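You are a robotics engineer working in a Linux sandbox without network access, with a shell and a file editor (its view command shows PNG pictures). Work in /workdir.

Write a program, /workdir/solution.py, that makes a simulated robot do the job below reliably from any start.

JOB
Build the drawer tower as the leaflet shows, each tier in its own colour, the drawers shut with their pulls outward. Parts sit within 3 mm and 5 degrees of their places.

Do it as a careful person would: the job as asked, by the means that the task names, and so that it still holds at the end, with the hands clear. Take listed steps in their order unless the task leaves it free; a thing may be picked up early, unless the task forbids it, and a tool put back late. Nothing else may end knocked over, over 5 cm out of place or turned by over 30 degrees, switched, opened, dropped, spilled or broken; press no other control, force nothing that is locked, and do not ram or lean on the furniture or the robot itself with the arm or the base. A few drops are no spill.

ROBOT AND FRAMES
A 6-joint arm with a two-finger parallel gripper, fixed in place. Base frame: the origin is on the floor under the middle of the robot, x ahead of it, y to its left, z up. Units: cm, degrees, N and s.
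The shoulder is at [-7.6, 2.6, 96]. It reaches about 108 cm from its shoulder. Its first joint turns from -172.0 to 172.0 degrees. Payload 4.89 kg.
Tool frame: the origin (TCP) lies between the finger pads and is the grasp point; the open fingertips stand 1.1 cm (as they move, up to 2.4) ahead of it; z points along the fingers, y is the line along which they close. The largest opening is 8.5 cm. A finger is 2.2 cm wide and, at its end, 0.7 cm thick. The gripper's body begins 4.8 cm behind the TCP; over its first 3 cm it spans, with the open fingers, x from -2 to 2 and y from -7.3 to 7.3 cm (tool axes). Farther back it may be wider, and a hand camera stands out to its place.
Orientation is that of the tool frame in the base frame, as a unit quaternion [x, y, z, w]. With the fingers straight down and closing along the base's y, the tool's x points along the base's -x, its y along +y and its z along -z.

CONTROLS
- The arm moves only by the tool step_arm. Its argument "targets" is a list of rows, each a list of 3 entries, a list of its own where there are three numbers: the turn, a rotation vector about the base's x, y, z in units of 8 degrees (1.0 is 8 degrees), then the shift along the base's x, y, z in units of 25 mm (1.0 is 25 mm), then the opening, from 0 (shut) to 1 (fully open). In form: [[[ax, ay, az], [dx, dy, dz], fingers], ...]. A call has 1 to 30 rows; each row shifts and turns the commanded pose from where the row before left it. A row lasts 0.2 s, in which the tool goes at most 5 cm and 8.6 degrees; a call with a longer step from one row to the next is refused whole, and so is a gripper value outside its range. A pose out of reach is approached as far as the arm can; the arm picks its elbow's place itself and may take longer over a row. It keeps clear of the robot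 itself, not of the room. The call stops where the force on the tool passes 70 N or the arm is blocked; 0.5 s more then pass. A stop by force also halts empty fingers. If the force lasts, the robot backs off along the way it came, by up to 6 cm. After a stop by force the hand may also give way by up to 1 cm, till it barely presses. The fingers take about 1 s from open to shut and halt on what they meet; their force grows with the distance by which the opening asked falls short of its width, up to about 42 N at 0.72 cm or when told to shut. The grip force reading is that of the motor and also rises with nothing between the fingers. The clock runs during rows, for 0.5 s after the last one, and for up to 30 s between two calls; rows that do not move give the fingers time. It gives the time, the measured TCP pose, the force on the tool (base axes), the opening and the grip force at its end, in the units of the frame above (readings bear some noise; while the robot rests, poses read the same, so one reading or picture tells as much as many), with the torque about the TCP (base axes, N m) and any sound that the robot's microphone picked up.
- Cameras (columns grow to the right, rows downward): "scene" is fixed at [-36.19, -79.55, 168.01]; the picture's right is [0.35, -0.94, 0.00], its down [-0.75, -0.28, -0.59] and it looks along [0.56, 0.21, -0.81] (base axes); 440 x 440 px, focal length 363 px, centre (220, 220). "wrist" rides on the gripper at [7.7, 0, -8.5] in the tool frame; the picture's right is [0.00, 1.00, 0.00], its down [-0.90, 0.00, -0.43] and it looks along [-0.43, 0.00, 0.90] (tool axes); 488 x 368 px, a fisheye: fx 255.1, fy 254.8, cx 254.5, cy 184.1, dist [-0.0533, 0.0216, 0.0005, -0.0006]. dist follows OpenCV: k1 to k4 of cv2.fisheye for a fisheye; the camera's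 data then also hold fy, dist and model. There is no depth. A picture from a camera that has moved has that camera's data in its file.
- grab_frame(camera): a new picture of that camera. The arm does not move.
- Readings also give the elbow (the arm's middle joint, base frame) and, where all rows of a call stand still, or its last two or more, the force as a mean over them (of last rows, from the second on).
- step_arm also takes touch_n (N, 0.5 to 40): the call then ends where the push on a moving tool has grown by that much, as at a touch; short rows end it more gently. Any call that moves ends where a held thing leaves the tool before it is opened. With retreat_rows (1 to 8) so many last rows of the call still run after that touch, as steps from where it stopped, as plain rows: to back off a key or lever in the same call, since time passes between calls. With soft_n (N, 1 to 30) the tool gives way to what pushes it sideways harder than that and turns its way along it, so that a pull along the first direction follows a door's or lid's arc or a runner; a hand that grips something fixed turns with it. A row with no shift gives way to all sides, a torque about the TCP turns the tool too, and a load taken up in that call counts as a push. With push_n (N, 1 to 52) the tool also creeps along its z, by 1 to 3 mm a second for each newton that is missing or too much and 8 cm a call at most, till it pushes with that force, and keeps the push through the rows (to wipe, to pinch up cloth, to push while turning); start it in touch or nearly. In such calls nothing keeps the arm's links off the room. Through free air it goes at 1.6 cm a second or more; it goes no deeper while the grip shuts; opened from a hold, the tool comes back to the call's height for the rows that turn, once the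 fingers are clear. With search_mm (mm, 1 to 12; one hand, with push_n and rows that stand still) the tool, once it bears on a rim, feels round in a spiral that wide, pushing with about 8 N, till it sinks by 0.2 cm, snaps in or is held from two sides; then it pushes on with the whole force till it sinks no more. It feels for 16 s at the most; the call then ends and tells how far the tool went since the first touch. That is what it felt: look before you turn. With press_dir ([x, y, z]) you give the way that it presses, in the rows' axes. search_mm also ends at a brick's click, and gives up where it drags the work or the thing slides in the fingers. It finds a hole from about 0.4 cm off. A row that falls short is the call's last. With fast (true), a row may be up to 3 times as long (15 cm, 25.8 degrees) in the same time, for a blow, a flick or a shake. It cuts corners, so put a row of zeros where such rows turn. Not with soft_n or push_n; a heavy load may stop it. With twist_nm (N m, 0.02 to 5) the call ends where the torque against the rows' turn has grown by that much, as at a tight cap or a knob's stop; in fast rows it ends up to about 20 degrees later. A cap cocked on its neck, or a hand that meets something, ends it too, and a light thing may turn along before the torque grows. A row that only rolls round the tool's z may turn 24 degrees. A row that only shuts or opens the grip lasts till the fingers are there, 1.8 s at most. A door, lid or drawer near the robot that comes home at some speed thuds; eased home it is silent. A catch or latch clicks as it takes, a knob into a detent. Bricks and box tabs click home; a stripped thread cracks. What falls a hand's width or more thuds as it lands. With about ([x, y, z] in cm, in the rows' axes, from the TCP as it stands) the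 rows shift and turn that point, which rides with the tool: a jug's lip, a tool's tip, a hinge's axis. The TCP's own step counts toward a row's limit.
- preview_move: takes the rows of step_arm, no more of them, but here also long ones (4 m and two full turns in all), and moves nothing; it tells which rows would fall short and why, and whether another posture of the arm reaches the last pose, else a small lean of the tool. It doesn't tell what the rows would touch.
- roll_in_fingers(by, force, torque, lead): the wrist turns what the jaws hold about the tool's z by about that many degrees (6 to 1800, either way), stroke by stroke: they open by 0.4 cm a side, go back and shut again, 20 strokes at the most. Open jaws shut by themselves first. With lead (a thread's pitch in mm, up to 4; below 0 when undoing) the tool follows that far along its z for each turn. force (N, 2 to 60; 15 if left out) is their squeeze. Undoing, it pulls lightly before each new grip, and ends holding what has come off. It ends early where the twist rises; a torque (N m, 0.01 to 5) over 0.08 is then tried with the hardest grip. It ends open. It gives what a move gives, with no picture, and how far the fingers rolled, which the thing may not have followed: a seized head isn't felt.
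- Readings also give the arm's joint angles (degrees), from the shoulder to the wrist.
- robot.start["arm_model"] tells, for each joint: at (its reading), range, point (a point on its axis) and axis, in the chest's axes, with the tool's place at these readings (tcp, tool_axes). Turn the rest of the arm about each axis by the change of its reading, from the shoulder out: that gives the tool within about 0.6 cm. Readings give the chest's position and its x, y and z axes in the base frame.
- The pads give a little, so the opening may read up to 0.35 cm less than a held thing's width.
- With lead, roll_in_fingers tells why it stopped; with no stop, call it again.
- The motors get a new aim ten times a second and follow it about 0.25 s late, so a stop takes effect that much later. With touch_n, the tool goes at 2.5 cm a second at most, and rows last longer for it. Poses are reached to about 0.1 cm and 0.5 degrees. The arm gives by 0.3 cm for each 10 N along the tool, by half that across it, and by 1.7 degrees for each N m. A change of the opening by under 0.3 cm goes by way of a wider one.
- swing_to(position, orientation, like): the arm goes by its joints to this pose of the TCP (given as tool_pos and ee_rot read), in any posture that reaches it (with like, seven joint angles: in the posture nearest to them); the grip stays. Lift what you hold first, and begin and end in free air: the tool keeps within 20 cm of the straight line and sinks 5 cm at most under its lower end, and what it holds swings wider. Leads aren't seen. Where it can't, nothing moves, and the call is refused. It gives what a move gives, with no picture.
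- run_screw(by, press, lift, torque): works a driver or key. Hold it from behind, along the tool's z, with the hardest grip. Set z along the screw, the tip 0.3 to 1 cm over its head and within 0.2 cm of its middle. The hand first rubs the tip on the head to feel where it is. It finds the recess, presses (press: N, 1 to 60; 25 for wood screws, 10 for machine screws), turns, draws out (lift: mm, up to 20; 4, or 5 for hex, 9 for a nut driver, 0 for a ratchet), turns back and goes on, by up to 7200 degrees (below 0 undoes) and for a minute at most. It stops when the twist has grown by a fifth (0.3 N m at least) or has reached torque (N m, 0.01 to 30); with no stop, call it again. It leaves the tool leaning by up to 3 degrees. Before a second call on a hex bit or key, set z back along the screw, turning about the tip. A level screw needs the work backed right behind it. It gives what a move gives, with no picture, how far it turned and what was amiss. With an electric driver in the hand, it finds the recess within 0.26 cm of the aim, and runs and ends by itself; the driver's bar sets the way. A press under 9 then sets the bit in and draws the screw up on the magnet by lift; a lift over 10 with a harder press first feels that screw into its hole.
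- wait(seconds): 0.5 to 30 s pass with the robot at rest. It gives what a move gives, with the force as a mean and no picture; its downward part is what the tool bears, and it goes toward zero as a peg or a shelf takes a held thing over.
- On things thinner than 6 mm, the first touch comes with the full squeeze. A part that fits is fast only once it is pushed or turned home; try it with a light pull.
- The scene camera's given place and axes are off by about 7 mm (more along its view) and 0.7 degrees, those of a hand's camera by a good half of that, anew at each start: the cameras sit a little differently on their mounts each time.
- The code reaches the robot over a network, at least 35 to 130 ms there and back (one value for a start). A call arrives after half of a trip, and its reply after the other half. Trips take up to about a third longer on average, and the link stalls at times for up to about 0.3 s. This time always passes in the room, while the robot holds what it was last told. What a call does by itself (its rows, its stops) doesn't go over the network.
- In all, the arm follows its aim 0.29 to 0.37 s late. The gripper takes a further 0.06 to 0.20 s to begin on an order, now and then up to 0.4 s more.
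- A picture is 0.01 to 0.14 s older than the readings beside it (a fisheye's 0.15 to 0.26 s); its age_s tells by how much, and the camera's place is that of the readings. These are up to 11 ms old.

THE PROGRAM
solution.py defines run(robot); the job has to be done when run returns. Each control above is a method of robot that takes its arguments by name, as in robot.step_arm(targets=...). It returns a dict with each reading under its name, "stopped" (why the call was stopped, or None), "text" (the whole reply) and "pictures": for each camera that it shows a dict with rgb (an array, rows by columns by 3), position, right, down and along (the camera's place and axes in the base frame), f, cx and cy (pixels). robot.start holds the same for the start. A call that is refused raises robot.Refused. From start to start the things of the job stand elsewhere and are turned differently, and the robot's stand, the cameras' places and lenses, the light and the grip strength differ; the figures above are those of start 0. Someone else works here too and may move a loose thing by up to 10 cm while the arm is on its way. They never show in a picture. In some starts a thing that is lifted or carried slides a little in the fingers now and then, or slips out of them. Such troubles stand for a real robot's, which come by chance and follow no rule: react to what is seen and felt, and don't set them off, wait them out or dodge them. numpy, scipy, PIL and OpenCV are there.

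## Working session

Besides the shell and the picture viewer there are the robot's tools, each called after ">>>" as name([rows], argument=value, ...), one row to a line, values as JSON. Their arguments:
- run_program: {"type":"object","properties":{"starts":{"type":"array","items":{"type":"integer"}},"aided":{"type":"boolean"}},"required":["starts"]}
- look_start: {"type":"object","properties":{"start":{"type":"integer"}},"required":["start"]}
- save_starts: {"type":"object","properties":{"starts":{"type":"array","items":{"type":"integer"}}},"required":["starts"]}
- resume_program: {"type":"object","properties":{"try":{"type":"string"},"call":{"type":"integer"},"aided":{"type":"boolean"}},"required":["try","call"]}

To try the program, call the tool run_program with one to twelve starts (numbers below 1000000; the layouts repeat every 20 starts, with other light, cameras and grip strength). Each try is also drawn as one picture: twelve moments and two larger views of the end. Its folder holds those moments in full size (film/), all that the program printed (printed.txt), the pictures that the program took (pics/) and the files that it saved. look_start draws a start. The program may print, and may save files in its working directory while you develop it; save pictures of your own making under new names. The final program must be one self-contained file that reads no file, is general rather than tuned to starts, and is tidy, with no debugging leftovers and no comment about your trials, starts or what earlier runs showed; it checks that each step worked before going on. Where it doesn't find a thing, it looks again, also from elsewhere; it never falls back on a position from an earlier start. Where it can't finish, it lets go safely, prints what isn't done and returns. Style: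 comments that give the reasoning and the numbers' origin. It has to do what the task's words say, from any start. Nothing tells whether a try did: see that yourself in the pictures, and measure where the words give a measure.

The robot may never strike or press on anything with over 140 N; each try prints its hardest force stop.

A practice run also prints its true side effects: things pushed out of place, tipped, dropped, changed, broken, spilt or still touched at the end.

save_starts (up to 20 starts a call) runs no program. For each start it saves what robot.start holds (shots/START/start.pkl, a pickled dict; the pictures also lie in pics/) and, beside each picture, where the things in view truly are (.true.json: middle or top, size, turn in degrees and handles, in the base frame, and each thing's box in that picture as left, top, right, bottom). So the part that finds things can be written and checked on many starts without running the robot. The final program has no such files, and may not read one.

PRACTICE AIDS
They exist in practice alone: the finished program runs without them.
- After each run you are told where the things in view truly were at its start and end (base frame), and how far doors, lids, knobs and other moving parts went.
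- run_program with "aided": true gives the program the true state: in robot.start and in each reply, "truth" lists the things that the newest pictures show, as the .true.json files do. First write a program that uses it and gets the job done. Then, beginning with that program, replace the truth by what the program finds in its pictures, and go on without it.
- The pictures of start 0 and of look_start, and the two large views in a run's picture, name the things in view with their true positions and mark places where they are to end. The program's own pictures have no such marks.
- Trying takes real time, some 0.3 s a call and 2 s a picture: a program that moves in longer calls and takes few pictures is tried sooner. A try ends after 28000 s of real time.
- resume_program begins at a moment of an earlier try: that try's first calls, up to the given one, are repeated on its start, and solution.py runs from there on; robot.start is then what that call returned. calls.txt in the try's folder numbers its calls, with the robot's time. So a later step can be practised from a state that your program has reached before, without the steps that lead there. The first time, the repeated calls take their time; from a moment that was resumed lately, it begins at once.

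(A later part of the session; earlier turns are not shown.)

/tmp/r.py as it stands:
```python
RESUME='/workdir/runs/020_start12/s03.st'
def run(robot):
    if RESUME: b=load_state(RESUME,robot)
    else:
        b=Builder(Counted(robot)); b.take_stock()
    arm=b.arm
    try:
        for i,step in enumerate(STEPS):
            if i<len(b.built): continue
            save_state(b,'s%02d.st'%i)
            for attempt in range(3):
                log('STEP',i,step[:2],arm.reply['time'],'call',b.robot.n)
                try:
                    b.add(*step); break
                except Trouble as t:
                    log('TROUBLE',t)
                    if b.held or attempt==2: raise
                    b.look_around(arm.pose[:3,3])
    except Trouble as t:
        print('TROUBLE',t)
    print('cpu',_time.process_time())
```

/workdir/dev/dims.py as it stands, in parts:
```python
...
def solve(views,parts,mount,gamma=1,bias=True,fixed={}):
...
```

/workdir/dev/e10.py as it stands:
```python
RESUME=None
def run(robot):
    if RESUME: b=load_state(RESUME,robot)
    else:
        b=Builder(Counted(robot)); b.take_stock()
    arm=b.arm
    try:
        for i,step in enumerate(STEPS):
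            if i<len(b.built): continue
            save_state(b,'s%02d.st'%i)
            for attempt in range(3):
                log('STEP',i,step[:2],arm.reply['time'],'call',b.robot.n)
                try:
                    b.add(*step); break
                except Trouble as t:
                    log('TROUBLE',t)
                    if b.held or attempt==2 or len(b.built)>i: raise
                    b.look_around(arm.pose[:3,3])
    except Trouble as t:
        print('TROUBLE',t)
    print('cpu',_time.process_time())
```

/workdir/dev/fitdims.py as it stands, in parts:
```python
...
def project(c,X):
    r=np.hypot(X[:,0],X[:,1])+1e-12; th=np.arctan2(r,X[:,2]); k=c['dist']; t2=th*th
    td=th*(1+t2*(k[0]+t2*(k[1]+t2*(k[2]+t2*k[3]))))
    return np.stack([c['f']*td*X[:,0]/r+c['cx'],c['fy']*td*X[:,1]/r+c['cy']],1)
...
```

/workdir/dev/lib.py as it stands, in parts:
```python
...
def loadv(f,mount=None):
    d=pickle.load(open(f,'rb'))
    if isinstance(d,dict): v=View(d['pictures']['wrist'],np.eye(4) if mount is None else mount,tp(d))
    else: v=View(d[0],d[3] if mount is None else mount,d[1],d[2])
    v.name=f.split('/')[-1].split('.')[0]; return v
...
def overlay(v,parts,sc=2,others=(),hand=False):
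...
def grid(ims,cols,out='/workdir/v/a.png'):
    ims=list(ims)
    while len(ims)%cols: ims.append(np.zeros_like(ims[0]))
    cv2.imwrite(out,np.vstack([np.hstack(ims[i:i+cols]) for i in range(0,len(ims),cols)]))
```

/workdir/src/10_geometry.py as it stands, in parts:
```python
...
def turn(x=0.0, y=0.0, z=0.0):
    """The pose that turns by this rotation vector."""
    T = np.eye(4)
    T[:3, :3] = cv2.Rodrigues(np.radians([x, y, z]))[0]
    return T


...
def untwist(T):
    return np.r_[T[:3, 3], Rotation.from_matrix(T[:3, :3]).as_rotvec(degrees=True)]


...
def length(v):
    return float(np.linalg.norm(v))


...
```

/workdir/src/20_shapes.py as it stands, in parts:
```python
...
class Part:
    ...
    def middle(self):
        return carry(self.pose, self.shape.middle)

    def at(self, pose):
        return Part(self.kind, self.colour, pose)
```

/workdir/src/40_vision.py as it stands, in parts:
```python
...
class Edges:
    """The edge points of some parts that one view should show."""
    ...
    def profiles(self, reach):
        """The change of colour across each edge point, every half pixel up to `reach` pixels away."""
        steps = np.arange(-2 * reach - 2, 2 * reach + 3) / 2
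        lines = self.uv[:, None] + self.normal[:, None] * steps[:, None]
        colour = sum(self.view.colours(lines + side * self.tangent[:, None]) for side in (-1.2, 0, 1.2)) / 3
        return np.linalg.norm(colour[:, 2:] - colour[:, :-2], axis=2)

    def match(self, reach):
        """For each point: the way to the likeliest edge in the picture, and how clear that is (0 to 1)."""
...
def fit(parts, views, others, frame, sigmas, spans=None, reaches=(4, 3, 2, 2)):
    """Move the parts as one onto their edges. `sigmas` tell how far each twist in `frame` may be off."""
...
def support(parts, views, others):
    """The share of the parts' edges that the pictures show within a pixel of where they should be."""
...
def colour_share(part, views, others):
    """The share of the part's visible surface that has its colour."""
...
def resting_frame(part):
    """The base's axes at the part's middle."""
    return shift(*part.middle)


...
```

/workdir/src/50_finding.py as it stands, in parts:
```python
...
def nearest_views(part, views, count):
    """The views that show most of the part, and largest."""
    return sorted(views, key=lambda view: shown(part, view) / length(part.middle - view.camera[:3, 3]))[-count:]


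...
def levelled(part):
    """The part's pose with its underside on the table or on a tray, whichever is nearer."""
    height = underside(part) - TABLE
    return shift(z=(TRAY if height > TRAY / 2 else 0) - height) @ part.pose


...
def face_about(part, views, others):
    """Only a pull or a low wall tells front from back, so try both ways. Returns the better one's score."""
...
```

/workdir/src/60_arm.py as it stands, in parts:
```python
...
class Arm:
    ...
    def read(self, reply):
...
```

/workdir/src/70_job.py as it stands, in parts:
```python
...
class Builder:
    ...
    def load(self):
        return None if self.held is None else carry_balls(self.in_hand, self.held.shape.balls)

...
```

View /workdir/v/a.png

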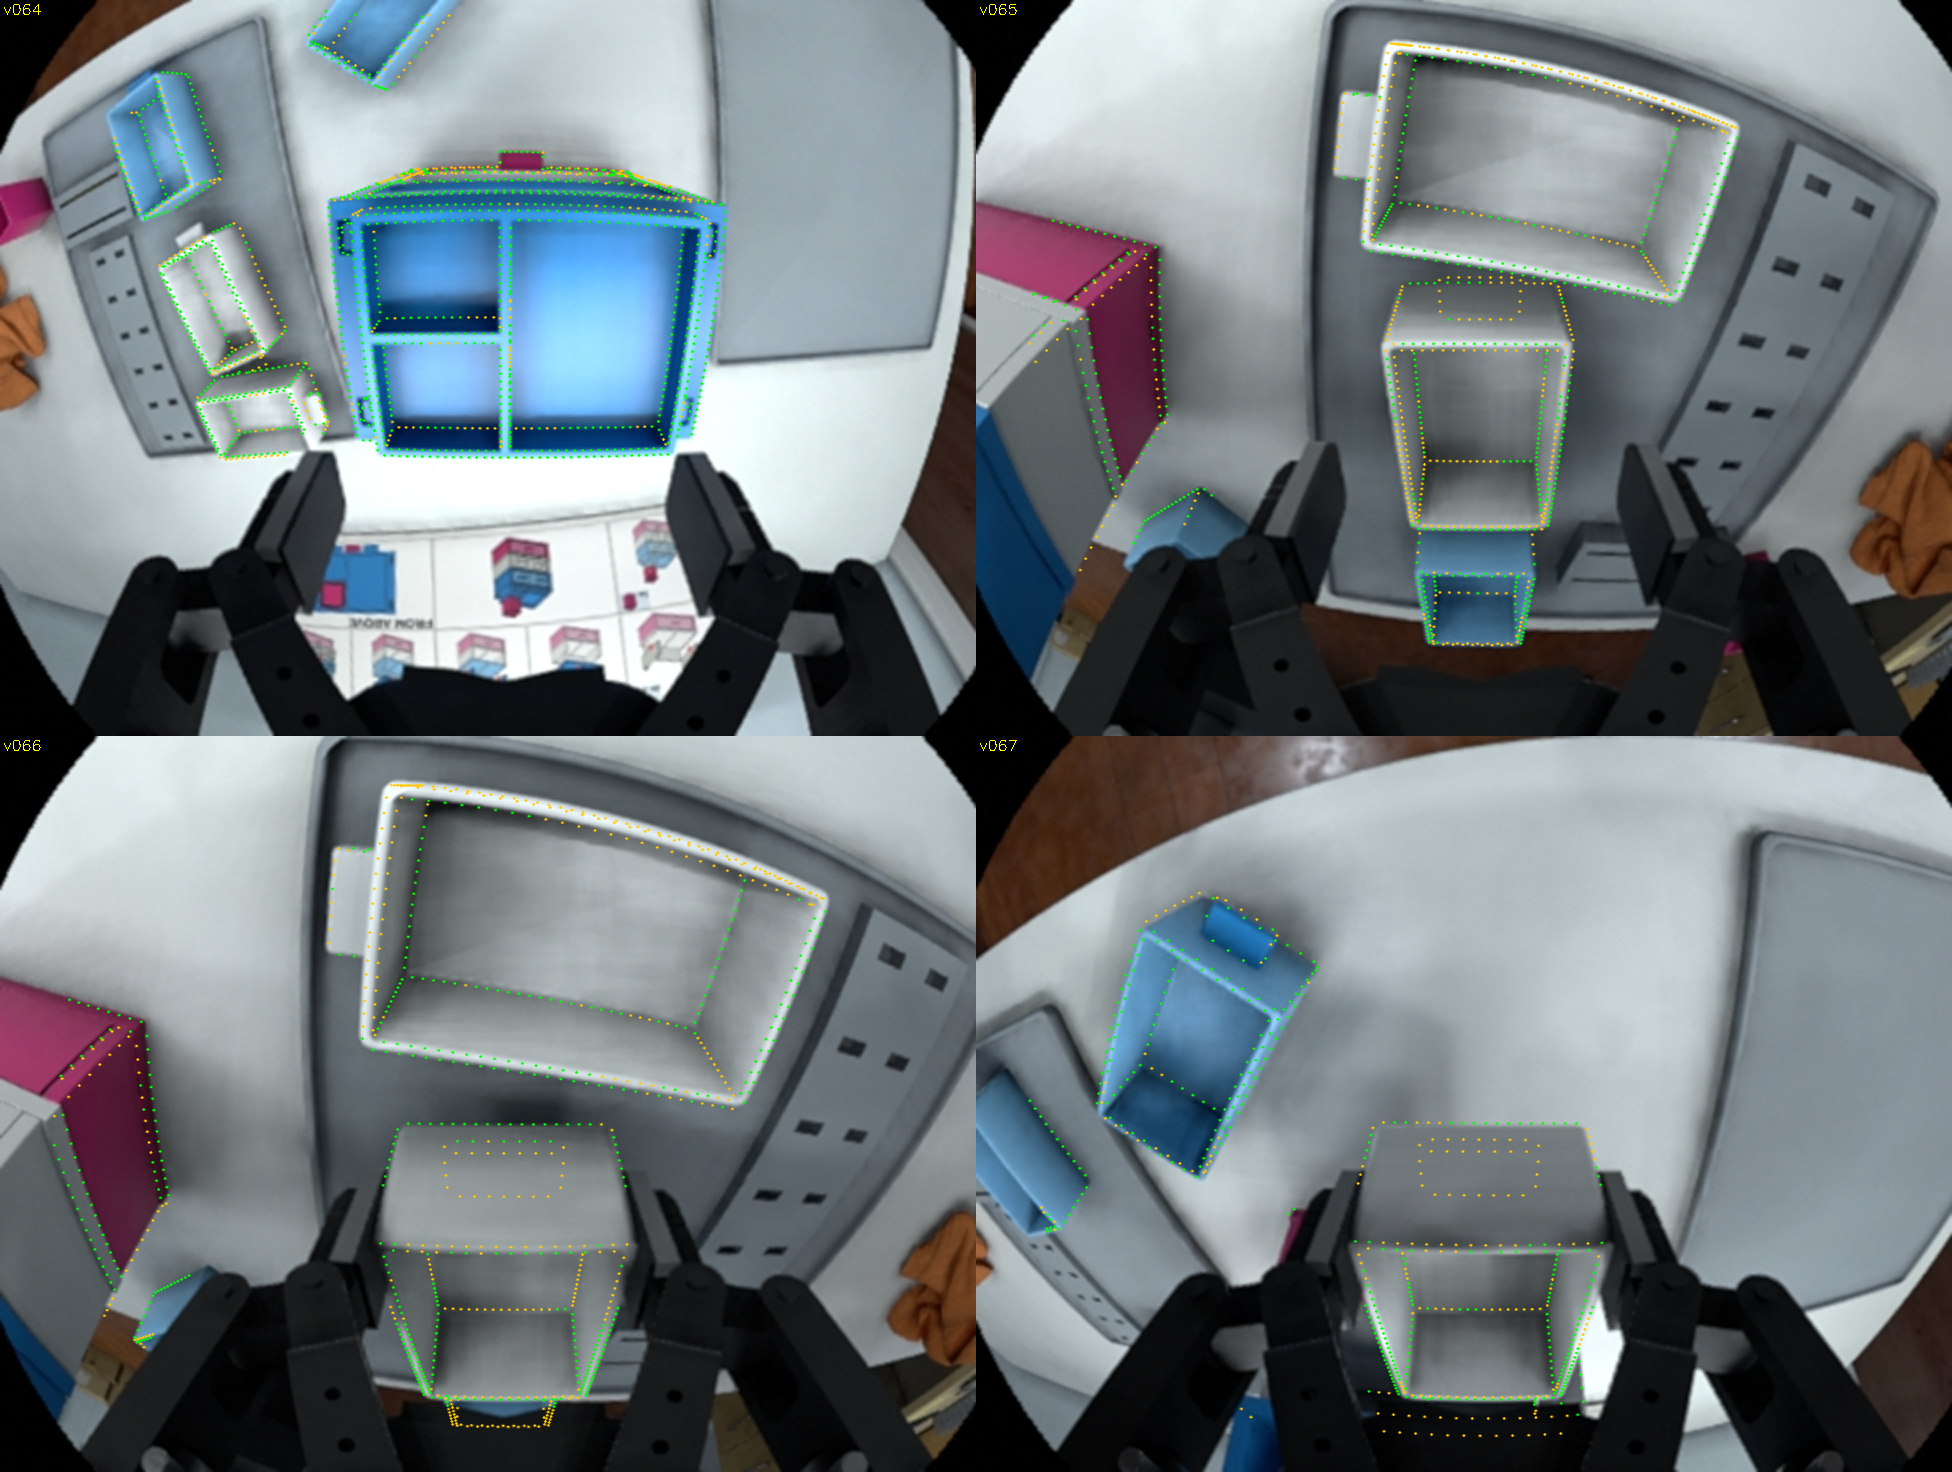

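```bash
cd /workdir; python - <<'EOF'
exec(open('/workdir/dev/lib.py').read())
f='runs/022_start12/v065.pk'; ps=[Part(*p) for p in pickle.load(open(f,'rb'))[4]]; mount=loadv(f).mount
p=min(ps,key=lambda p:length(p.middle[:2]-[29.2,-70.1])); o=[q for q in ps if q is not p]; print(untwist(p.pose))
for i in (1,2,3,7,8,40,64,65):
    v=loadv('runs/022_start12/v%03d.pk'%i,mount); oo=o if i>60 else [q for q in o if length(q.middle[:2]-[45.8,-55])>9]
    t=p.at(p.pose); fit([t],[v],oo,resting_frame(t),(0.5, 0.5, 0.02, 1e-3, 1e-3, 3), (0.6, 0.6, 0, 0, 0, 3))
    print(i,[(round(support([q],[v],oo),2),round(colour_share(q,[v],oo),2)) for q in (t,t.at(t.pose@turn(z=180)))])
EOF
```

```text
[ 29.68 -70.54  75.5   -0.     0.    55.01]
1 [(0.0, np.float64(0.75)), (0.0, np.float64(0.67))]
2 [(np.float64(0.84), np.float64(0.99)), (np.float64(0.8), np.float64(0.99))]
3 [(np.float64(0.85), np.float64(0.99)), (np.float64(0.76), np.float64(0.99))]
7 [(np.float64(0.63), np.float64(0.98)), (np.float64(0.77), np.float64(0.98))]
8 [(0.0, np.float64(0.0)), (0.0, np.float64(0.0))]
40 [(np.float64(0.72), np.float64(0.99)), (np.float64(0.86), np.float64(0.99))]
64 [(np.float64(0.85), np.float64(0.99)), (np.float64(0.88), np.float64(0.99))]
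65 [(np.float64(0.69), np.float64(0.99)), (np.float64(0.55), np.float64(0.99))]
```

```bash
cd /workdir; python - <<'EOF'
exec(open('/workdir/dev/lib.py').read())
f='runs/022_start12/v065.pk'; ps=[Part(*p) for p in pickle.load(open(f,'rb'))[4]]; mount=loadv(f).mount
p=min(ps,key=lambda p:length(p.middle[:2]-[29.2,-70.1])); o=[q for q in ps if q is not p]; ims=[]
for i in (65,3):
    v=loadv('runs/022_start12/v%03d.pk'%i,mount); oo=o if i>60 else [q for q in o if length(q.middle[:2]-[45.8,-55])>9]
    t=p.at(p.pose); fit([t],[v],oo,resting_frame(t),(0.5, 0.5, 0.02, 1e-3, 1e-3, 3), (0.6, 0.6, 0, 0, 0, 3))
    u=v.project(t.middle[None])[0][0].astype(int); r=70 if i==65 else 47; sc=4 if i==65 else 6
    for q in (t,t.at(t.pose@turn(z=180))):
        im=overlay(v,[q],sc,oo)[max(0,u[1]-r)*sc:(u[1]+r)*sc,max(0,u[0]-r)*sc:(u[0]+r)*sc]; ims.append(cv2.resize(im,(560,560)))
        e=Edges(v,[q],oo); way,clear=e.match(2); w=e.weight*q.shape.rarity[e.picked[0]]; hit=w*(np.abs(way)<np.where(e.crowded,1.5,1))*np.clip(2.5*clear-.35,0,1)
        pull=q.shape.points[e.picked[0],1]<-4.66; print(i,w[pull].sum(),hit[pull].sum(),w[~pull].sum(),hit[~pull].sum())
grid(ims,4)
EOF
```

```text
65 7.234448999649727 0.14316418131370878 26.80989525438424 23.758326786173527
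65 0.0 0.0 27.594295084846163 15.407435411953923
3 0.7683385553661417 0.7683385553661417 16.16769772784682 14.132002742277244
3 5.676548110072873 4.396835028333632 15.9586690340062 12.525909358945038
```

View /workdir/v/a.png

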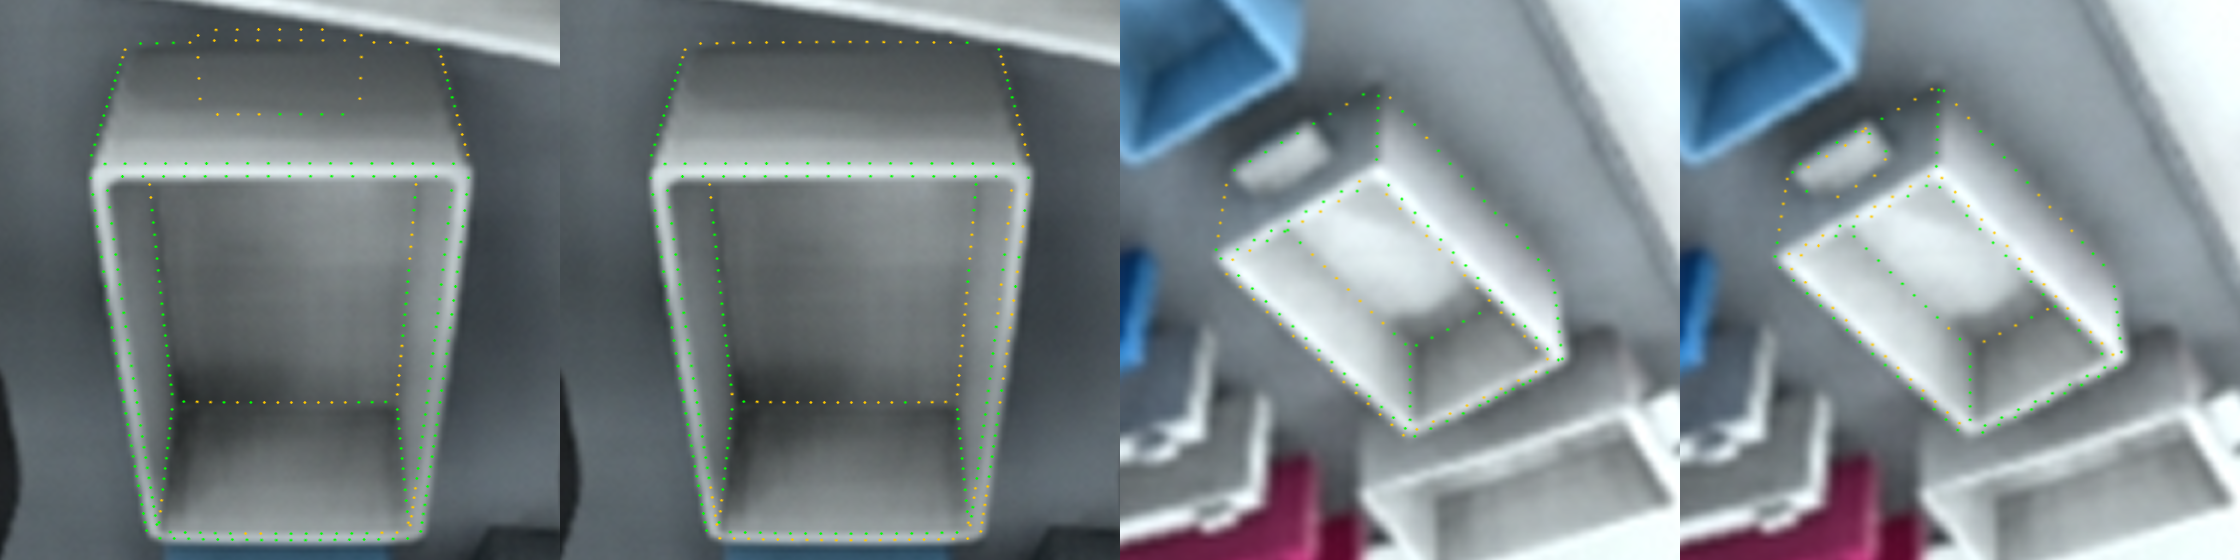

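```bash
cd /workdir; python - <<'EOF'
exec(open('/workdir/dev/lib.py').read())
np.set_printoptions(precision=4)
print(repr(turn(z=180)), turn(z=180).dtype, np.radians([0.0,0.0,180]).dtype)
f='runs/022_start12/v065.pk'; ps=[Part(*p) for p in pickle.load(open(f,'rb'))[4]]; mount=loadv(f).mount
p=min(ps,key=lambda p:length(p.middle[:2]-[29.2,-70.1])); print(p.pose, p.shape.grid)
EOF
```

```text
array([[-1., -0.,  0.,  0.],
       [ 0., -1.,  0.,  0.],
       [ 0.,  0.,  1.,  0.],
       [ 0.,  0.,  0.,  1.]]) float64 float64
[[  0.5734  -0.8193  -0.      29.6832]
 [  0.8193   0.5734   0.     -70.5362]
 [ -0.      -0.       1.      75.5041]
 [  0.       0.       0.       1.    ]] [array([-2.86, -2.62, -1.27,  1.27,  2.62,  2.86]), array([-5.97, -4.65, -4.42,  4.42,  4.65]), array([0.  , 0.28, 2.28, 2.67, 4.13, 5.  ])]
```

```bash
cd /workdir; sed -i 's|steps = np.arange(-2 \* reach - 2, 2 \* reach + 3) / 2|steps = np.arange(-2 * reach - 1, 2 * reach + 2) / 2|' src/40_vision.py; python - <<'EOF'
exec(open('/workdir/dev/lib.py').read())
f='runs/022_start12/v065.pk'; ps=[Part(*p) for p in pickle.load(open(f,'rb'))[4]]; mount=loadv(f).mount
p=min(ps,key=lambda p:length(p.middle[:2]-[29.2,-70.1])); o=[q for q in ps if q is not p]; print(untwist(p.pose))
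for i in (2,3,7,40,64,65):
    v=loadv('runs/022_start12/v%03d.pk'%i,mount); oo=o if i>60 else [q for q in o if length(q.middle[:2]-[45.8,-55])>9]
    t=p.at(p.pose); fit([t],[v],oo,resting_frame(t),(0.5, 0.5, 0.02, 1e-3, 1e-3, 3), (0.6, 0.6, 0, 0, 0, 3))
    print(i,[(round(support([q],[v],oo),2)) for q in (t,t.at(t.pose@turn(z=180)))])
EOF
cat > dev/dims2.py <<'EOF'
__name__='x'
exec(open('/workdir/dev/dims.py').read())
out=[]
for run,ids in (('022',range(1,15)),('010_start13'[:0]+'015',range(1,15))):
  for bias in (False,True):
    views,parts,mount=load(run,ids)
    for p in parts: p.pose=levelled(p); face_about(p,nearest_views(p,views,4),[q for q in parts if q is not p])
    out.append(solve(views,parts,mount,1,bias))
for k in out[0]:
    if out[0][k][1]<.07 and k[1:]!=('z',0) and abs(out[0][k][0]-k[2])>.02: print(k[0],k[1],k[2],*['%.3f'%o[k][0] for o in out],'+-%.3f'%out[0][k][1])
EOF
python dev/dims2.py
```

```text
[ 29.68 -70.54  75.5   -0.     0.    55.01]
2 [np.float64(0.8), np.float64(0.85)]
3 [np.float64(0.85), np.float64(0.82)]
7 [np.float64(0.64), np.float64(0.67)]
40 [np.float64(0.71), np.float64(0.83)]
64 [np.float64(0.8), np.float64(0.86)]
65 [np.float64(0.69), np.float64(0.83)]
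rms 0.238 n 2817 bias 0.00 [ 0.09 -0.13 -0.47 -0.4   0.19 -0.13]
rms 0.237 n 2817 bias 0.08 [ 0.09 -0.12 -0.48 -0.39  0.19 -0.12]
rms 0.243 n 2799 bias 0.00 [ 0.1  -0.12 -0.48 -0.4   0.17 -0.12]
rms 0.241 n 2794 bias 0.10 [ 0.1  -0.11 -0.49 -0.4   0.17 -0.11]
base x 7.15 7.125 7.129 7.132 7.135 +-0.022
base x 6.85 6.801 6.806 6.817 6.823 +-0.027
base x 6.02 5.986 5.996 6.002 6.008 +-0.037
base y -5.0 -4.965 -4.966 -4.972 -4.973 +-0.062
base z 0.75 0.716 0.738 0.732 0.758 +-0.049
base z 5.25 5.198 5.225 5.206 5.229 +-0.059
deck x 6.85 6.829 6.834 6.835 6.841 +-0.018
deck x 6.25 6.270 6.258 6.274 6.259 +-0.014
deck x 6.02 6.047 6.040 6.053 6.044 +-0.022
deck x 0.07 0.019 0.019 0.017 0.018 +-0.019
deck z 0.75 0.713 0.737 0.711 0.738 +-0.028
deck z 5.25 5.212 5.245 5.218 5.256 +-0.034
top x -5.5 -5.478 -5.484 -5.481 -5.485 +-0.048
top x 1.03 1.050 1.042 1.049 1.040 +-0.048
top x 5.5 5.450 5.454 5.450 5.455 +-0.049
top y -4.61 -4.648 -4.636 -4.644 -4.628 +-0.054
top y -4.3 -4.277 -4.281 -4.278 -4.281 +-0.051
top y -0.46 -0.481 -0.473 -0.482 -0.471 +-0.053
top y 2.95 2.974 2.965 2.980 2.965 +-0.066
top z 0.75 0.725 0.737 0.715 0.733 +-0.037
top z 2.35 2.326 2.350 2.329 2.360 +-0.036
wide drawer x 5.7 5.677 5.684 5.678 5.685 +-0.031
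wide drawer x 1.78 1.747 1.730 1.747 1.745 +-0.063
wide drawer x 1.58 1.600 1.600 1.611 1.607 +-0.062
wide drawer y 4.42 4.400 4.404 4.415 4.424 +-0.066
wide drawer z 0.28 0.302 0.294 0.317 0.308 +-0.059
wide drawer z 4.13 4.089 4.106 4.105 4.125 +-0.039
small drawer z 4.13 4.085 4.093 4.175 4.191 +-0.050
cup x 2.01 1.971 1.976 1.975 1.986 +-0.052
side x 0.16 0.204 0.195 0.187 0.182 +-0.049
side y 3.0 3.035 3.020 3.042 3.025 +-0.067
side z 4.57 4.514 4.530 4.523 4.541 +-0.040
divider z 3.68 3.591 3.599 3.618 3.631 +-0.061
```

```bash
cd /workdir && ls src dev && wc -l src/*.py && cat build.sh res.sh
```

```text
dev:
base.py
dims.py
dims2.py
e1.py
e10.py
e11.py
e12.py
e2.py
e3.py
e4.py
e5.py
e6.py
e7.py
e8.py
e9.py
fit0.pk
fit1.pk
fit2.py
fit3.py
fitdims.py
hook.py
lib.py
mont.py
ov.py
rect.py
t1.py
t2.py
t3.py
t4.py
t5.py
t6.py
t7.py
t8.py
t9.py

src:
10_geometry.py
20_shapes.py
30_robot_model.py
40_vision.py
50_finding.py
55_paths.py
60_arm.py
65_grips.py
70_job.py
  125 src/10_geometry.py
  150 src/20_shapes.py
  105 src/30_robot_model.py
  275 src/40_vision.py
  217 src/50_finding.py
   84 src/55_paths.py
  101 src/60_arm.py
   72 src/65_grips.py
  478 src/70_job.py
 1607 total
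#!/bin/sh
# ./build.sh [dev files]: practice builds append development hooks
cd /workdir && cat src/*.py "$@" > solution.py && python -m py_compile solution.py
#!/bin/sh
# ./res.sh RUN STEP [dev file]: build for resuming; prints the call number
cd /workdir; d=$(ls -d runs/$1_*); f=${3:-dev/e10.py}
sed "s#^RESUME=None#RESUME='/workdir/$d/s$2.st'#" $f > /tmp/r.py; ./build.sh dev/hook.py /tmp/r.py; echo $d; grep "^STEP $(expr $2 + 0) " $d/log.txt | head -1
```

```bash
cd /workdir && cat src/10_geometry.py src/20_shapes.py src/30_robot_model.py
```

```text
import collections
import functools
import itertools

import cv2
import numpy as np
from scipy.spatial import cKDTree
from scipy.spatial.transform import Rotation


class Trouble(Exception):
    """A step did not work out; the text says what was seen or felt."""


# ---------------------------------------------------------------------------
# Poses are 4 x 4 matrices, lengths are in cm and angles in degrees.
# ---------------------------------------------------------------------------

def shift(x=0.0, y=0.0, z=0.0):
    T = np.eye(4)
    T[:3, 3] = x, y, z
    return T


def turn(x=0.0, y=0.0, z=0.0):
    """The pose that turns by this rotation vector."""
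    T = np.eye(4)
    T[:3, :3] = cv2.Rodrigues(np.radians([x, y, z]))[0]
    return T


def inverse(T):
    return np.linalg.inv(T)


def carry(T, points):
    return np.asarray(points) @ T[:3, :3].T + T[:3, 3]


def carry_balls(T, balls):
    return np.c_[carry(T, balls[:, :3]), balls[:, 3]]


def twist(six):
    return shift(*six[:3]) @ turn(*six[3:])


def untwist(T):
    return np.r_[T[:3, 3], Rotation.from_matrix(T[:3, :3]).as_rotvec(degrees=True)]


def between(A, B):
    """Shift and turn, both in the base's axes, that lead from pose A to pose B."""
    return np.r_[B[:3, 3] - A[:3, 3], untwist(B @ inverse(A))[3:]]


def nudged(A, step):
    return shift(*(A[:3, 3] + step[:3])) @ turn(*step[3:]) @ shift(*-A[:3, 3]) @ A


def blend(A, B, share):
    return nudged(A, between(A, B) * share)


def yaw_of(T):
    return np.degrees(np.arctan2(T[1, 0], T[0, 0]))


def tilt_of(T):
    return np.degrees(np.arccos(np.clip(T[2, 2], -1, 1)))


def wrap(angle):
    return (angle + 180) % 360 - 180


def length(v):
    return float(np.linalg.norm(v))


def pointing(heading, lean=0.0):
    """Tool pointing down, its camera looking toward `heading`; the fingers lean that way too."""
    return turn(z=heading) @ turn(y=180 - lean)


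def ray_blocked(eye, points, boxes):
    """For each point: does one of the boxes (n x 2 x 3: low, high corner) hide it from the eye?"""
    rays = points - eye
    rays[np.abs(rays) < 1e-9] = 1e-9
    near, far = np.zeros((len(points), len(boxes))), np.ones((len(points), len(boxes)))
    for a in range(3):
        t0, t1 = ((boxes[:, side, a] - eye[a]) / rays[:, a, None] for side in (0, 1))
        near, far = np.maximum(near, np.minimum(t0, t1)), np.minimum(far, np.maximum(t0, t1))
    return (near < far).any(1)


def box_distance(points, boxes):
    """Distance of each point from the nearest box, negative inside it."""
    over = np.abs(points[:, None] - boxes.mean(1)) - (boxes[:, 1] - boxes[:, 0]) / 2
    return (np.linalg.norm(np.maximum(over, 0), axis=2) + np.minimum(over.max(2), 0)).min(1)


def balls_in(boxes, largest):
    """Balls (x, y, z, radius) that line the boxes, for collision checks."""
    out = []
    for low, high in boxes:
        radius = min(largest, (high - low).min() / 2)
        counts = np.ceil((high - low - 2 * radius) / (1.5 * largest) - 1e-6).astype(int) + 1
        index = np.indices(counts).reshape(3, -1).T
        index = index[((index == 0) | (index == counts - 1)).any(1)]
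        centres = low + radius + index / np.maximum(counts - 1, 1) * (high - low - 2 * radius)
        out.append(np.c_[centres, np.full(len(centres), radius)])
    return np.vstack(out)


def mirrored(boxes, axis):
    """The boxes (x0, x1, y0, y1, z0, z1) and their mirror images along an axis."""
    out = []
    for box in boxes:
        image = list(box)
        image[2 * axis:2 * axis + 2] = -box[2 * axis + 1], -box[2 * axis]
        out += [tuple(box), tuple(image)]
    return out


# ---------------------------------------------------------------------------
# The kit. Sizes were measured by fitting these models to close pictures from
# many sides. Each part's x runs across the tower, y to its back and z up.
# ---------------------------------------------------------------------------

class Shape:
    """A solid made of boxes, less `cut`, plus `extra`, with points along its edges."""

    SPACING = 0.3

    def __init__(self, solid, cut=(), extra=()):
        spans = np.array([*solid, *cut, *extra], float).reshape(-1, 3, 2)
        self.grid = [np.unique(spans[:, a].round(3)) for a in range(3)]
        cells = np.stack(np.meshgrid(*[(g[1:] + g[:-1]) / 2 for g in self.grid], indexing="ij"), -1)
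        self.filled = np.zeros(cells.shape[:3], bool)
        for i, span in enumerate(spans):
            inside = ((cells > span[:, 0]) & (cells < span[:, 1])).all(-1)
            self.filled[inside] = not len(solid) <= i < len(solid) + len(cut)
        self.boxes = self._merge_cells()
        self.low, self.high = self.boxes[:, 0].min(0), self.boxes[:, 1].max(0)
        self.middle, self.radius = (self.low + self.high) / 2, length(self.high - self.low) / 2
        self.corners = np.array(list(itertools.product(*zip(self.low, self.high))))
        self.balls = balls_in([(self.low, self.high)], 0.7)
        self._trace_edges()
        self._spot_faces()

    def _merge_cells(self):
        left, boxes = self.filled.copy(), []
        while left.any():
            low = np.argwhere(left)[0]
            high = low + 1
            for a in range(3):
                step = np.eye(3, dtype=int)[a]
                while high[a] < left.shape[a] and self.filled[tuple(map(slice, low, high + step))].all():
                    high = high + step
            left[tuple(map(slice, low, high))] = False
            boxes.append([[self.grid[a][end[a]] for a in range(3)] for end in (low, high)])
        return np.array(boxes)

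    def _trace_edges(self):
        """A grid line is an outer edge where one of its four cells is filled, an inner one with three."""
        rows, padded = [], np.pad(self.filled, 1)
        for a in range(3):
            b, c = (a + 1) % 3, (a + 2) % 3
            cells = padded.transpose(a, b, c)[1:-1]
            for j, k in itertools.product(range(len(self.grid[b])), range(len(self.grid[c]))):
                first = 0
                for four, run in itertools.groupby(map(tuple, cells[:, j:j + 2, k:k + 2].reshape(-1, 4))):
                    last = first + len(list(run))
                    begin, end = self.grid[a][first] + 0.1, self.grid[a][last] - 0.1   # corners are blurred
                    first = last
                    if sum(four) not in (1, 3) or end - begin < 0.09:
                        continue
                    outer = sum(four) == 1
                    odd = four.index(outer)
                    point, outward = np.zeros(3), np.zeros(3)
                    point[[b, c]] = self.grid[b][j], self.grid[c][k]
                    outward[[b, c]] = (np.array([odd // 2, odd % 2]) * 2 - 1) * (-1 if outer else 1)
                    count = max(1, int((end - begin) / self.SPACING))
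                    for i in range(count):
                        point[a] = begin + (i + 0.5) / count * (end - begin)
                        rows.append([*point, *np.eye(3)[a], *outward, outer, a * 10000 + j * 100 + k])
        rows = np.array(rows)
        self.points, self.along, self.outward = rows[:, :3], rows[:, 3:6], rows[:, 6:9]
        self.outer = rows[:, 9] > 0
        _, self.line, counts = np.unique(rows[:, 10], return_inverse=True, return_counts=True)
        self.rarity = counts[self.line] ** -0.7     # short edges tell parts apart; long ones are everywhere

    def _spot_faces(self):
        """Points just off the surface, to read the part's colour at."""
        spots = []
        for low, high in self.boxes:
            counts = np.maximum(1, ((high - low) / 1.2).astype(int))
            for a, side in itertools.product(range(3), (0, 1)):
                axes = [low[i] + (np.arange(counts[i]) + 0.5) / counts[i] * (high - low)[i] for i in range(3)]
                axes[a] = [high[a] + 0.02 if side else low[a] - 0.02]
                spots += itertools.product(*axes)
        spots = np.array(spots)
        self.spots = spots[box_distance(spots, self.boxes) > 0.01]


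TABLE = 75.0        # height of the table's top
TRAY = 0.5          # the floor of the kit's trays lies this much higher
PLATE = 0.75        # thickness of base, decks and top
FEET = 0.2          # under the base
WALL = 4.6          # clear height of a tier
TIER = PLATE + WALL
SIDE_X = 6.55       # middle of the side panels' slots
GROOVE_X = 2.0      # middle of the wide drawer's grooves
RACK_PITCH = 3.6    # between the sides as they come


def slots(*middles):
    return mirrored(mirrored([(6.25, 6.85, y - 0.65, y + 0.65, -1, 1) for y in middles], 0), 1)


def drawer(half, extra=()):
    """Origin under the middle of the box; the pull points to -y."""
    return Shape([(-half, half, -4.65, 4.65, 0, 4.13), (-1.27, 1.27, -5.97, -4.65, 2.28, 2.67)],
                 [(0.24 - half, half - 0.24, -4.42, 4.42, 0.28, 5)], extra)


FLOOR = (-7.15, 7.15, -5, 5, 0, PLATE)
BACK = (-6.02, 6.02, 4.63, 5, PLATE, TIER - 0.1)
RIBS = mirrored(mirrored([(x - 0.1, x + 0.1, 4.0, 4.42, 0.28, 3.35)
                          for x in (GROOVE_X - 0.32, GROOVE_X + 0.32)], 0), 1)
SHAPES = {
    "base": Shape([FLOOR, BACK], slots(1.4)),
    "deck": Shape([FLOOR, BACK, (-0.07, 0.07, -4.3, 4.63, PLATE, 1.1)], slots(1.4, 3.6)),
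    "top": Shape([FLOOR, (-5.82, 5.82, -4.61, 4.61, PLATE, 2.35)],
                 slots(3.6) + [(-5.5, 0.69, -4.3, 4.3, PLATE, 3), (1.03, 5.5, -4.3, -0.46, PLATE, 3),
                               (1.03, 5.5, -0.12, 4.3, PLATE, 3)]),
    # A side's origin lies under its body, between the lower tabs. The tabs' chamfers are drawn as steps.
    "side": Shape([(-0.435, 0.435, -4.95, 4.95, 0, WALL - 0.03)]
                  + mirrored([(-0.24, 0.24, 3.0, 4.2, WALL - 0.03, WALL + 0.47), (-0.24, 0.24, 0.8, 2.0, -0.47, 0),
                              (-0.16, 0.16, 3.12, 4.08, WALL + 0.47, WALL + 0.7),
                              (-0.16, 0.16, 0.92, 1.88, -0.7, -0.47)], 1)),
    "divider": Shape([(-0.15, 0.15, -4.3, 4.3, 0, 3.68)]),
    "wide drawer": drawer(5.94, RIBS),
    "small drawer": drawer(2.86),
    "cup": Shape([(-2.01, 2.01, -2.01, 2.01, 0, 6.1)], [(-1.8, 1.8, -1.8, 1.8, 0.25, 7)]),
    # An A3 sheet, with 1.5 cm to spare all round for the scene camera's error.
    "leaflet": Shape([(-22.5, 22.5, -1.5, 3, 0, 31.2)]),
}

# What the kit holds, in the order in which it is looked for: large and plain to see first.
KIT = [("base", "pink", 1), ("deck", "blue", 1), ("deck", "white", 1), ("top", "blue", 1),
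       ("wide drawer", "pink", 1), ("small drawer", "blue", 2), ("small drawer", "white", 2),
       ("cup", "pink", 1), ("side", "blue", 2), ("side", "white", 2), ("side", "pink", 2),
       ("divider", "yellow", 2)]

# Turns about z that leave a part looking and fitting the same.
ALIKE = {"side": (0, 180), "divider": (0, 180), "cup": (0, 90, 180, 270)}


class Part:
    def __init__(self, kind, colour, pose):
        self.kind, self.colour, self.shape, self.pose = kind, colour, SHAPES[kind], pose

    def __str__(self):
        return f"{self.colour} {self.kind}"

    @property
    def middle(self):
        return carry(self.pose, self.shape.middle)

    def at(self, pose):
        return Part(self.kind, self.colour, pose)


# ---------------------------------------------------------------------------
# The robot's own shape and joints.
# ---------------------------------------------------------------------------

WIDEST = 8.5


def tip_ahead(gap):
    """How far the fingertips stand ahead of the TCP: they swing on 5.68 cm links (1.1 open, 2.4 shut)."""
    return np.sqrt(5.68 ** 2 - (gap / 2 - 0.55) ** 2) - 3.21


def finger_boxes(gap):
    """Pads, fingers and their links in the tool frame."""
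    half, tip = gap / 2, tip_ahead(gap)
    boxes = [(-1.1, 1.1, half, half + 0.75, tip - 3.75, tip),
             (-0.8, 0.8, half + 0.7, half + 1.25, tip - 3.75, tip - 1.5)]
    swing = np.radians(46 * (1 - gap / WIDEST) - 7)
    crank = 3.06 + 3.17 * np.cos(swing), -8.35 + 3.17 * np.sin(swing)
    inner, outer = (half + 0.77, tip - 4.45), (half + 2.57, tip - 5.1)
    for begin, end, width in (((1.32, -7.75), inner, 1.95), (inner, outer, 1.35), (outer, crank, 1.1)):
        boxes += [(-width, width, y - 0.55, y + 0.55, z - 0.55, z + 0.55) for y, z in np.linspace(begin, end, 6)]
    return as_corners(mirrored(boxes, 1))


def as_corners(boxes):
    return np.array(boxes, float).reshape(-1, 3, 2).transpose(0, 2, 1)


PALM = as_corners([(-2, 2, -4.2, 4.2, -9, -6.2), (-3.2, 3.2, -4.2, 4.2, -10, -7.8), (-3.9, 3.9, -4.2, 4.2, -19, -10)])
CAMERA_CASE = as_corners([(3.9, 10.8, -2.6, 2.6, -14, -7.0)])


@functools.cache
def hand_balls(gap):
    """The fingers' balls come first."""
    return np.vstack([balls_in(finger_boxes(gap), 0.55), balls_in(np.vstack([PALM, CAMERA_CASE]), 1.2)])


class Kinematics:
    """The arm with its elbow up and its wrist ahead, the posture that reaches farthest."""

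    def __init__(self, start):
        model = start["arm_model"]
        point, axis = np.array(model["point"]), np.array(model["axis"])
        self.hub = point[0] + start["chest position"]

        def across(a, b):
            return length(np.cross(point[b] - point[a], axis[a]))
        self.upper, self.fore, self.wrist = across(1, 3), across(3, 4), across(6, 5)
        self.offset = (point[5] - point[0]) @ axis[1]
        self.hand = (model["tcp"] - point[5]) @ axis[6]
        # Keep off the joints' ends, the stretched elbow and the wrist's straight positions.
        self.limits = np.delete(np.array(model["range"]), 2, 0) + [4, -4]
        self.limits[2, 0], self.limits[4] = 14, (25, 155)
        self.limits[0, 0] = -108    # preview_move shows the arm meeting the robot's body from -109 on

    def polar(self, point):
        d = np.asarray(point)[:2] - self.hub[:2]
        return length(d), np.degrees(np.arctan2(d[1], d[0]))

    def spot(self, radius, bearing, height):
        return np.r_[self.hub[:2] + radius * turn(z=bearing)[:2, 0], height]

    def joints(self, T):
        """The six joint angles for a tool pose, or None out of reach."""
        z = T[:3, 2]
        centre = T[:3, 3] - self.hand * z - self.hub
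        radius = length(centre[:2])
        if radius < 28:     # the hand would come near the robot's own column
            return None
        q1 = np.arctan2(centre[1], centre[0]) - np.arcsin(self.offset / radius)
        ahead, side = np.array([np.cos(q1), np.sin(q1), 0]), np.array([-np.sin(q1), np.cos(q1), 0])
        link = np.cross(z, side)
        link /= max(length(link), 1e-9)
        end = centre - self.wrist * link
        r, h = end @ ahead, end[2]
        bend = (r * r + h * h - self.upper ** 2 - self.fore ** 2) / (2 * self.upper * self.fore)
        if abs(bend) > 1:
            return None
        q3 = np.arccos(bend)
        q2 = np.arctan2(r, h) - np.arctan2(self.fore * np.sin(q3), self.upper + self.fore * bend)
        q4 = q2 + q3 - np.arctan2(-link[2], link @ ahead)
        q5 = np.arccos(np.clip(z @ side, -1, 1))
        q6 = np.arctan2(link @ T[:3, 1], -link @ T[:3, 0])
        q = np.degrees([q1, q2, q3, q4, q5, q6])
        return q if (q >= self.limits[:, 0]).all() and (q <= self.limits[:, 1]).all() else None

    def frames(self, q):
        """Elbow, forearm's end, wrist's middle and tool, as poses."""
        elbow = shift(*self.hub) @ turn(z=q[0]) @ turn(y=q[1]) @ shift(z=self.upper) @ turn(y=q[2])
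        end = elbow @ shift(z=self.fore) @ turn(y=-q[3])
        centre = end @ shift(self.wrist, self.offset) @ turn(x=90 - q[4]) @ turn(y=180)
        return elbow, end, centre, centre @ turn(z=q[5]) @ shift(z=self.hand)

    def tool(self, q):
        return self.frames(q)[3]

    def link_balls(self, q):
        elbow, end, centre, _ = self.frames(q)
        path = [elbow[:3, 3], end[:3, 3], carry(end, [0, self.offset, 0]), centre[:3, 3]]
        points = np.vstack([np.linspace(a, b, n) for a, b, n in zip(path, path[1:], (10, 4, 3))])
        return np.c_[points, np.full(len(points), 6.0)]     # the joints' housings are 12 cm thick at most
```

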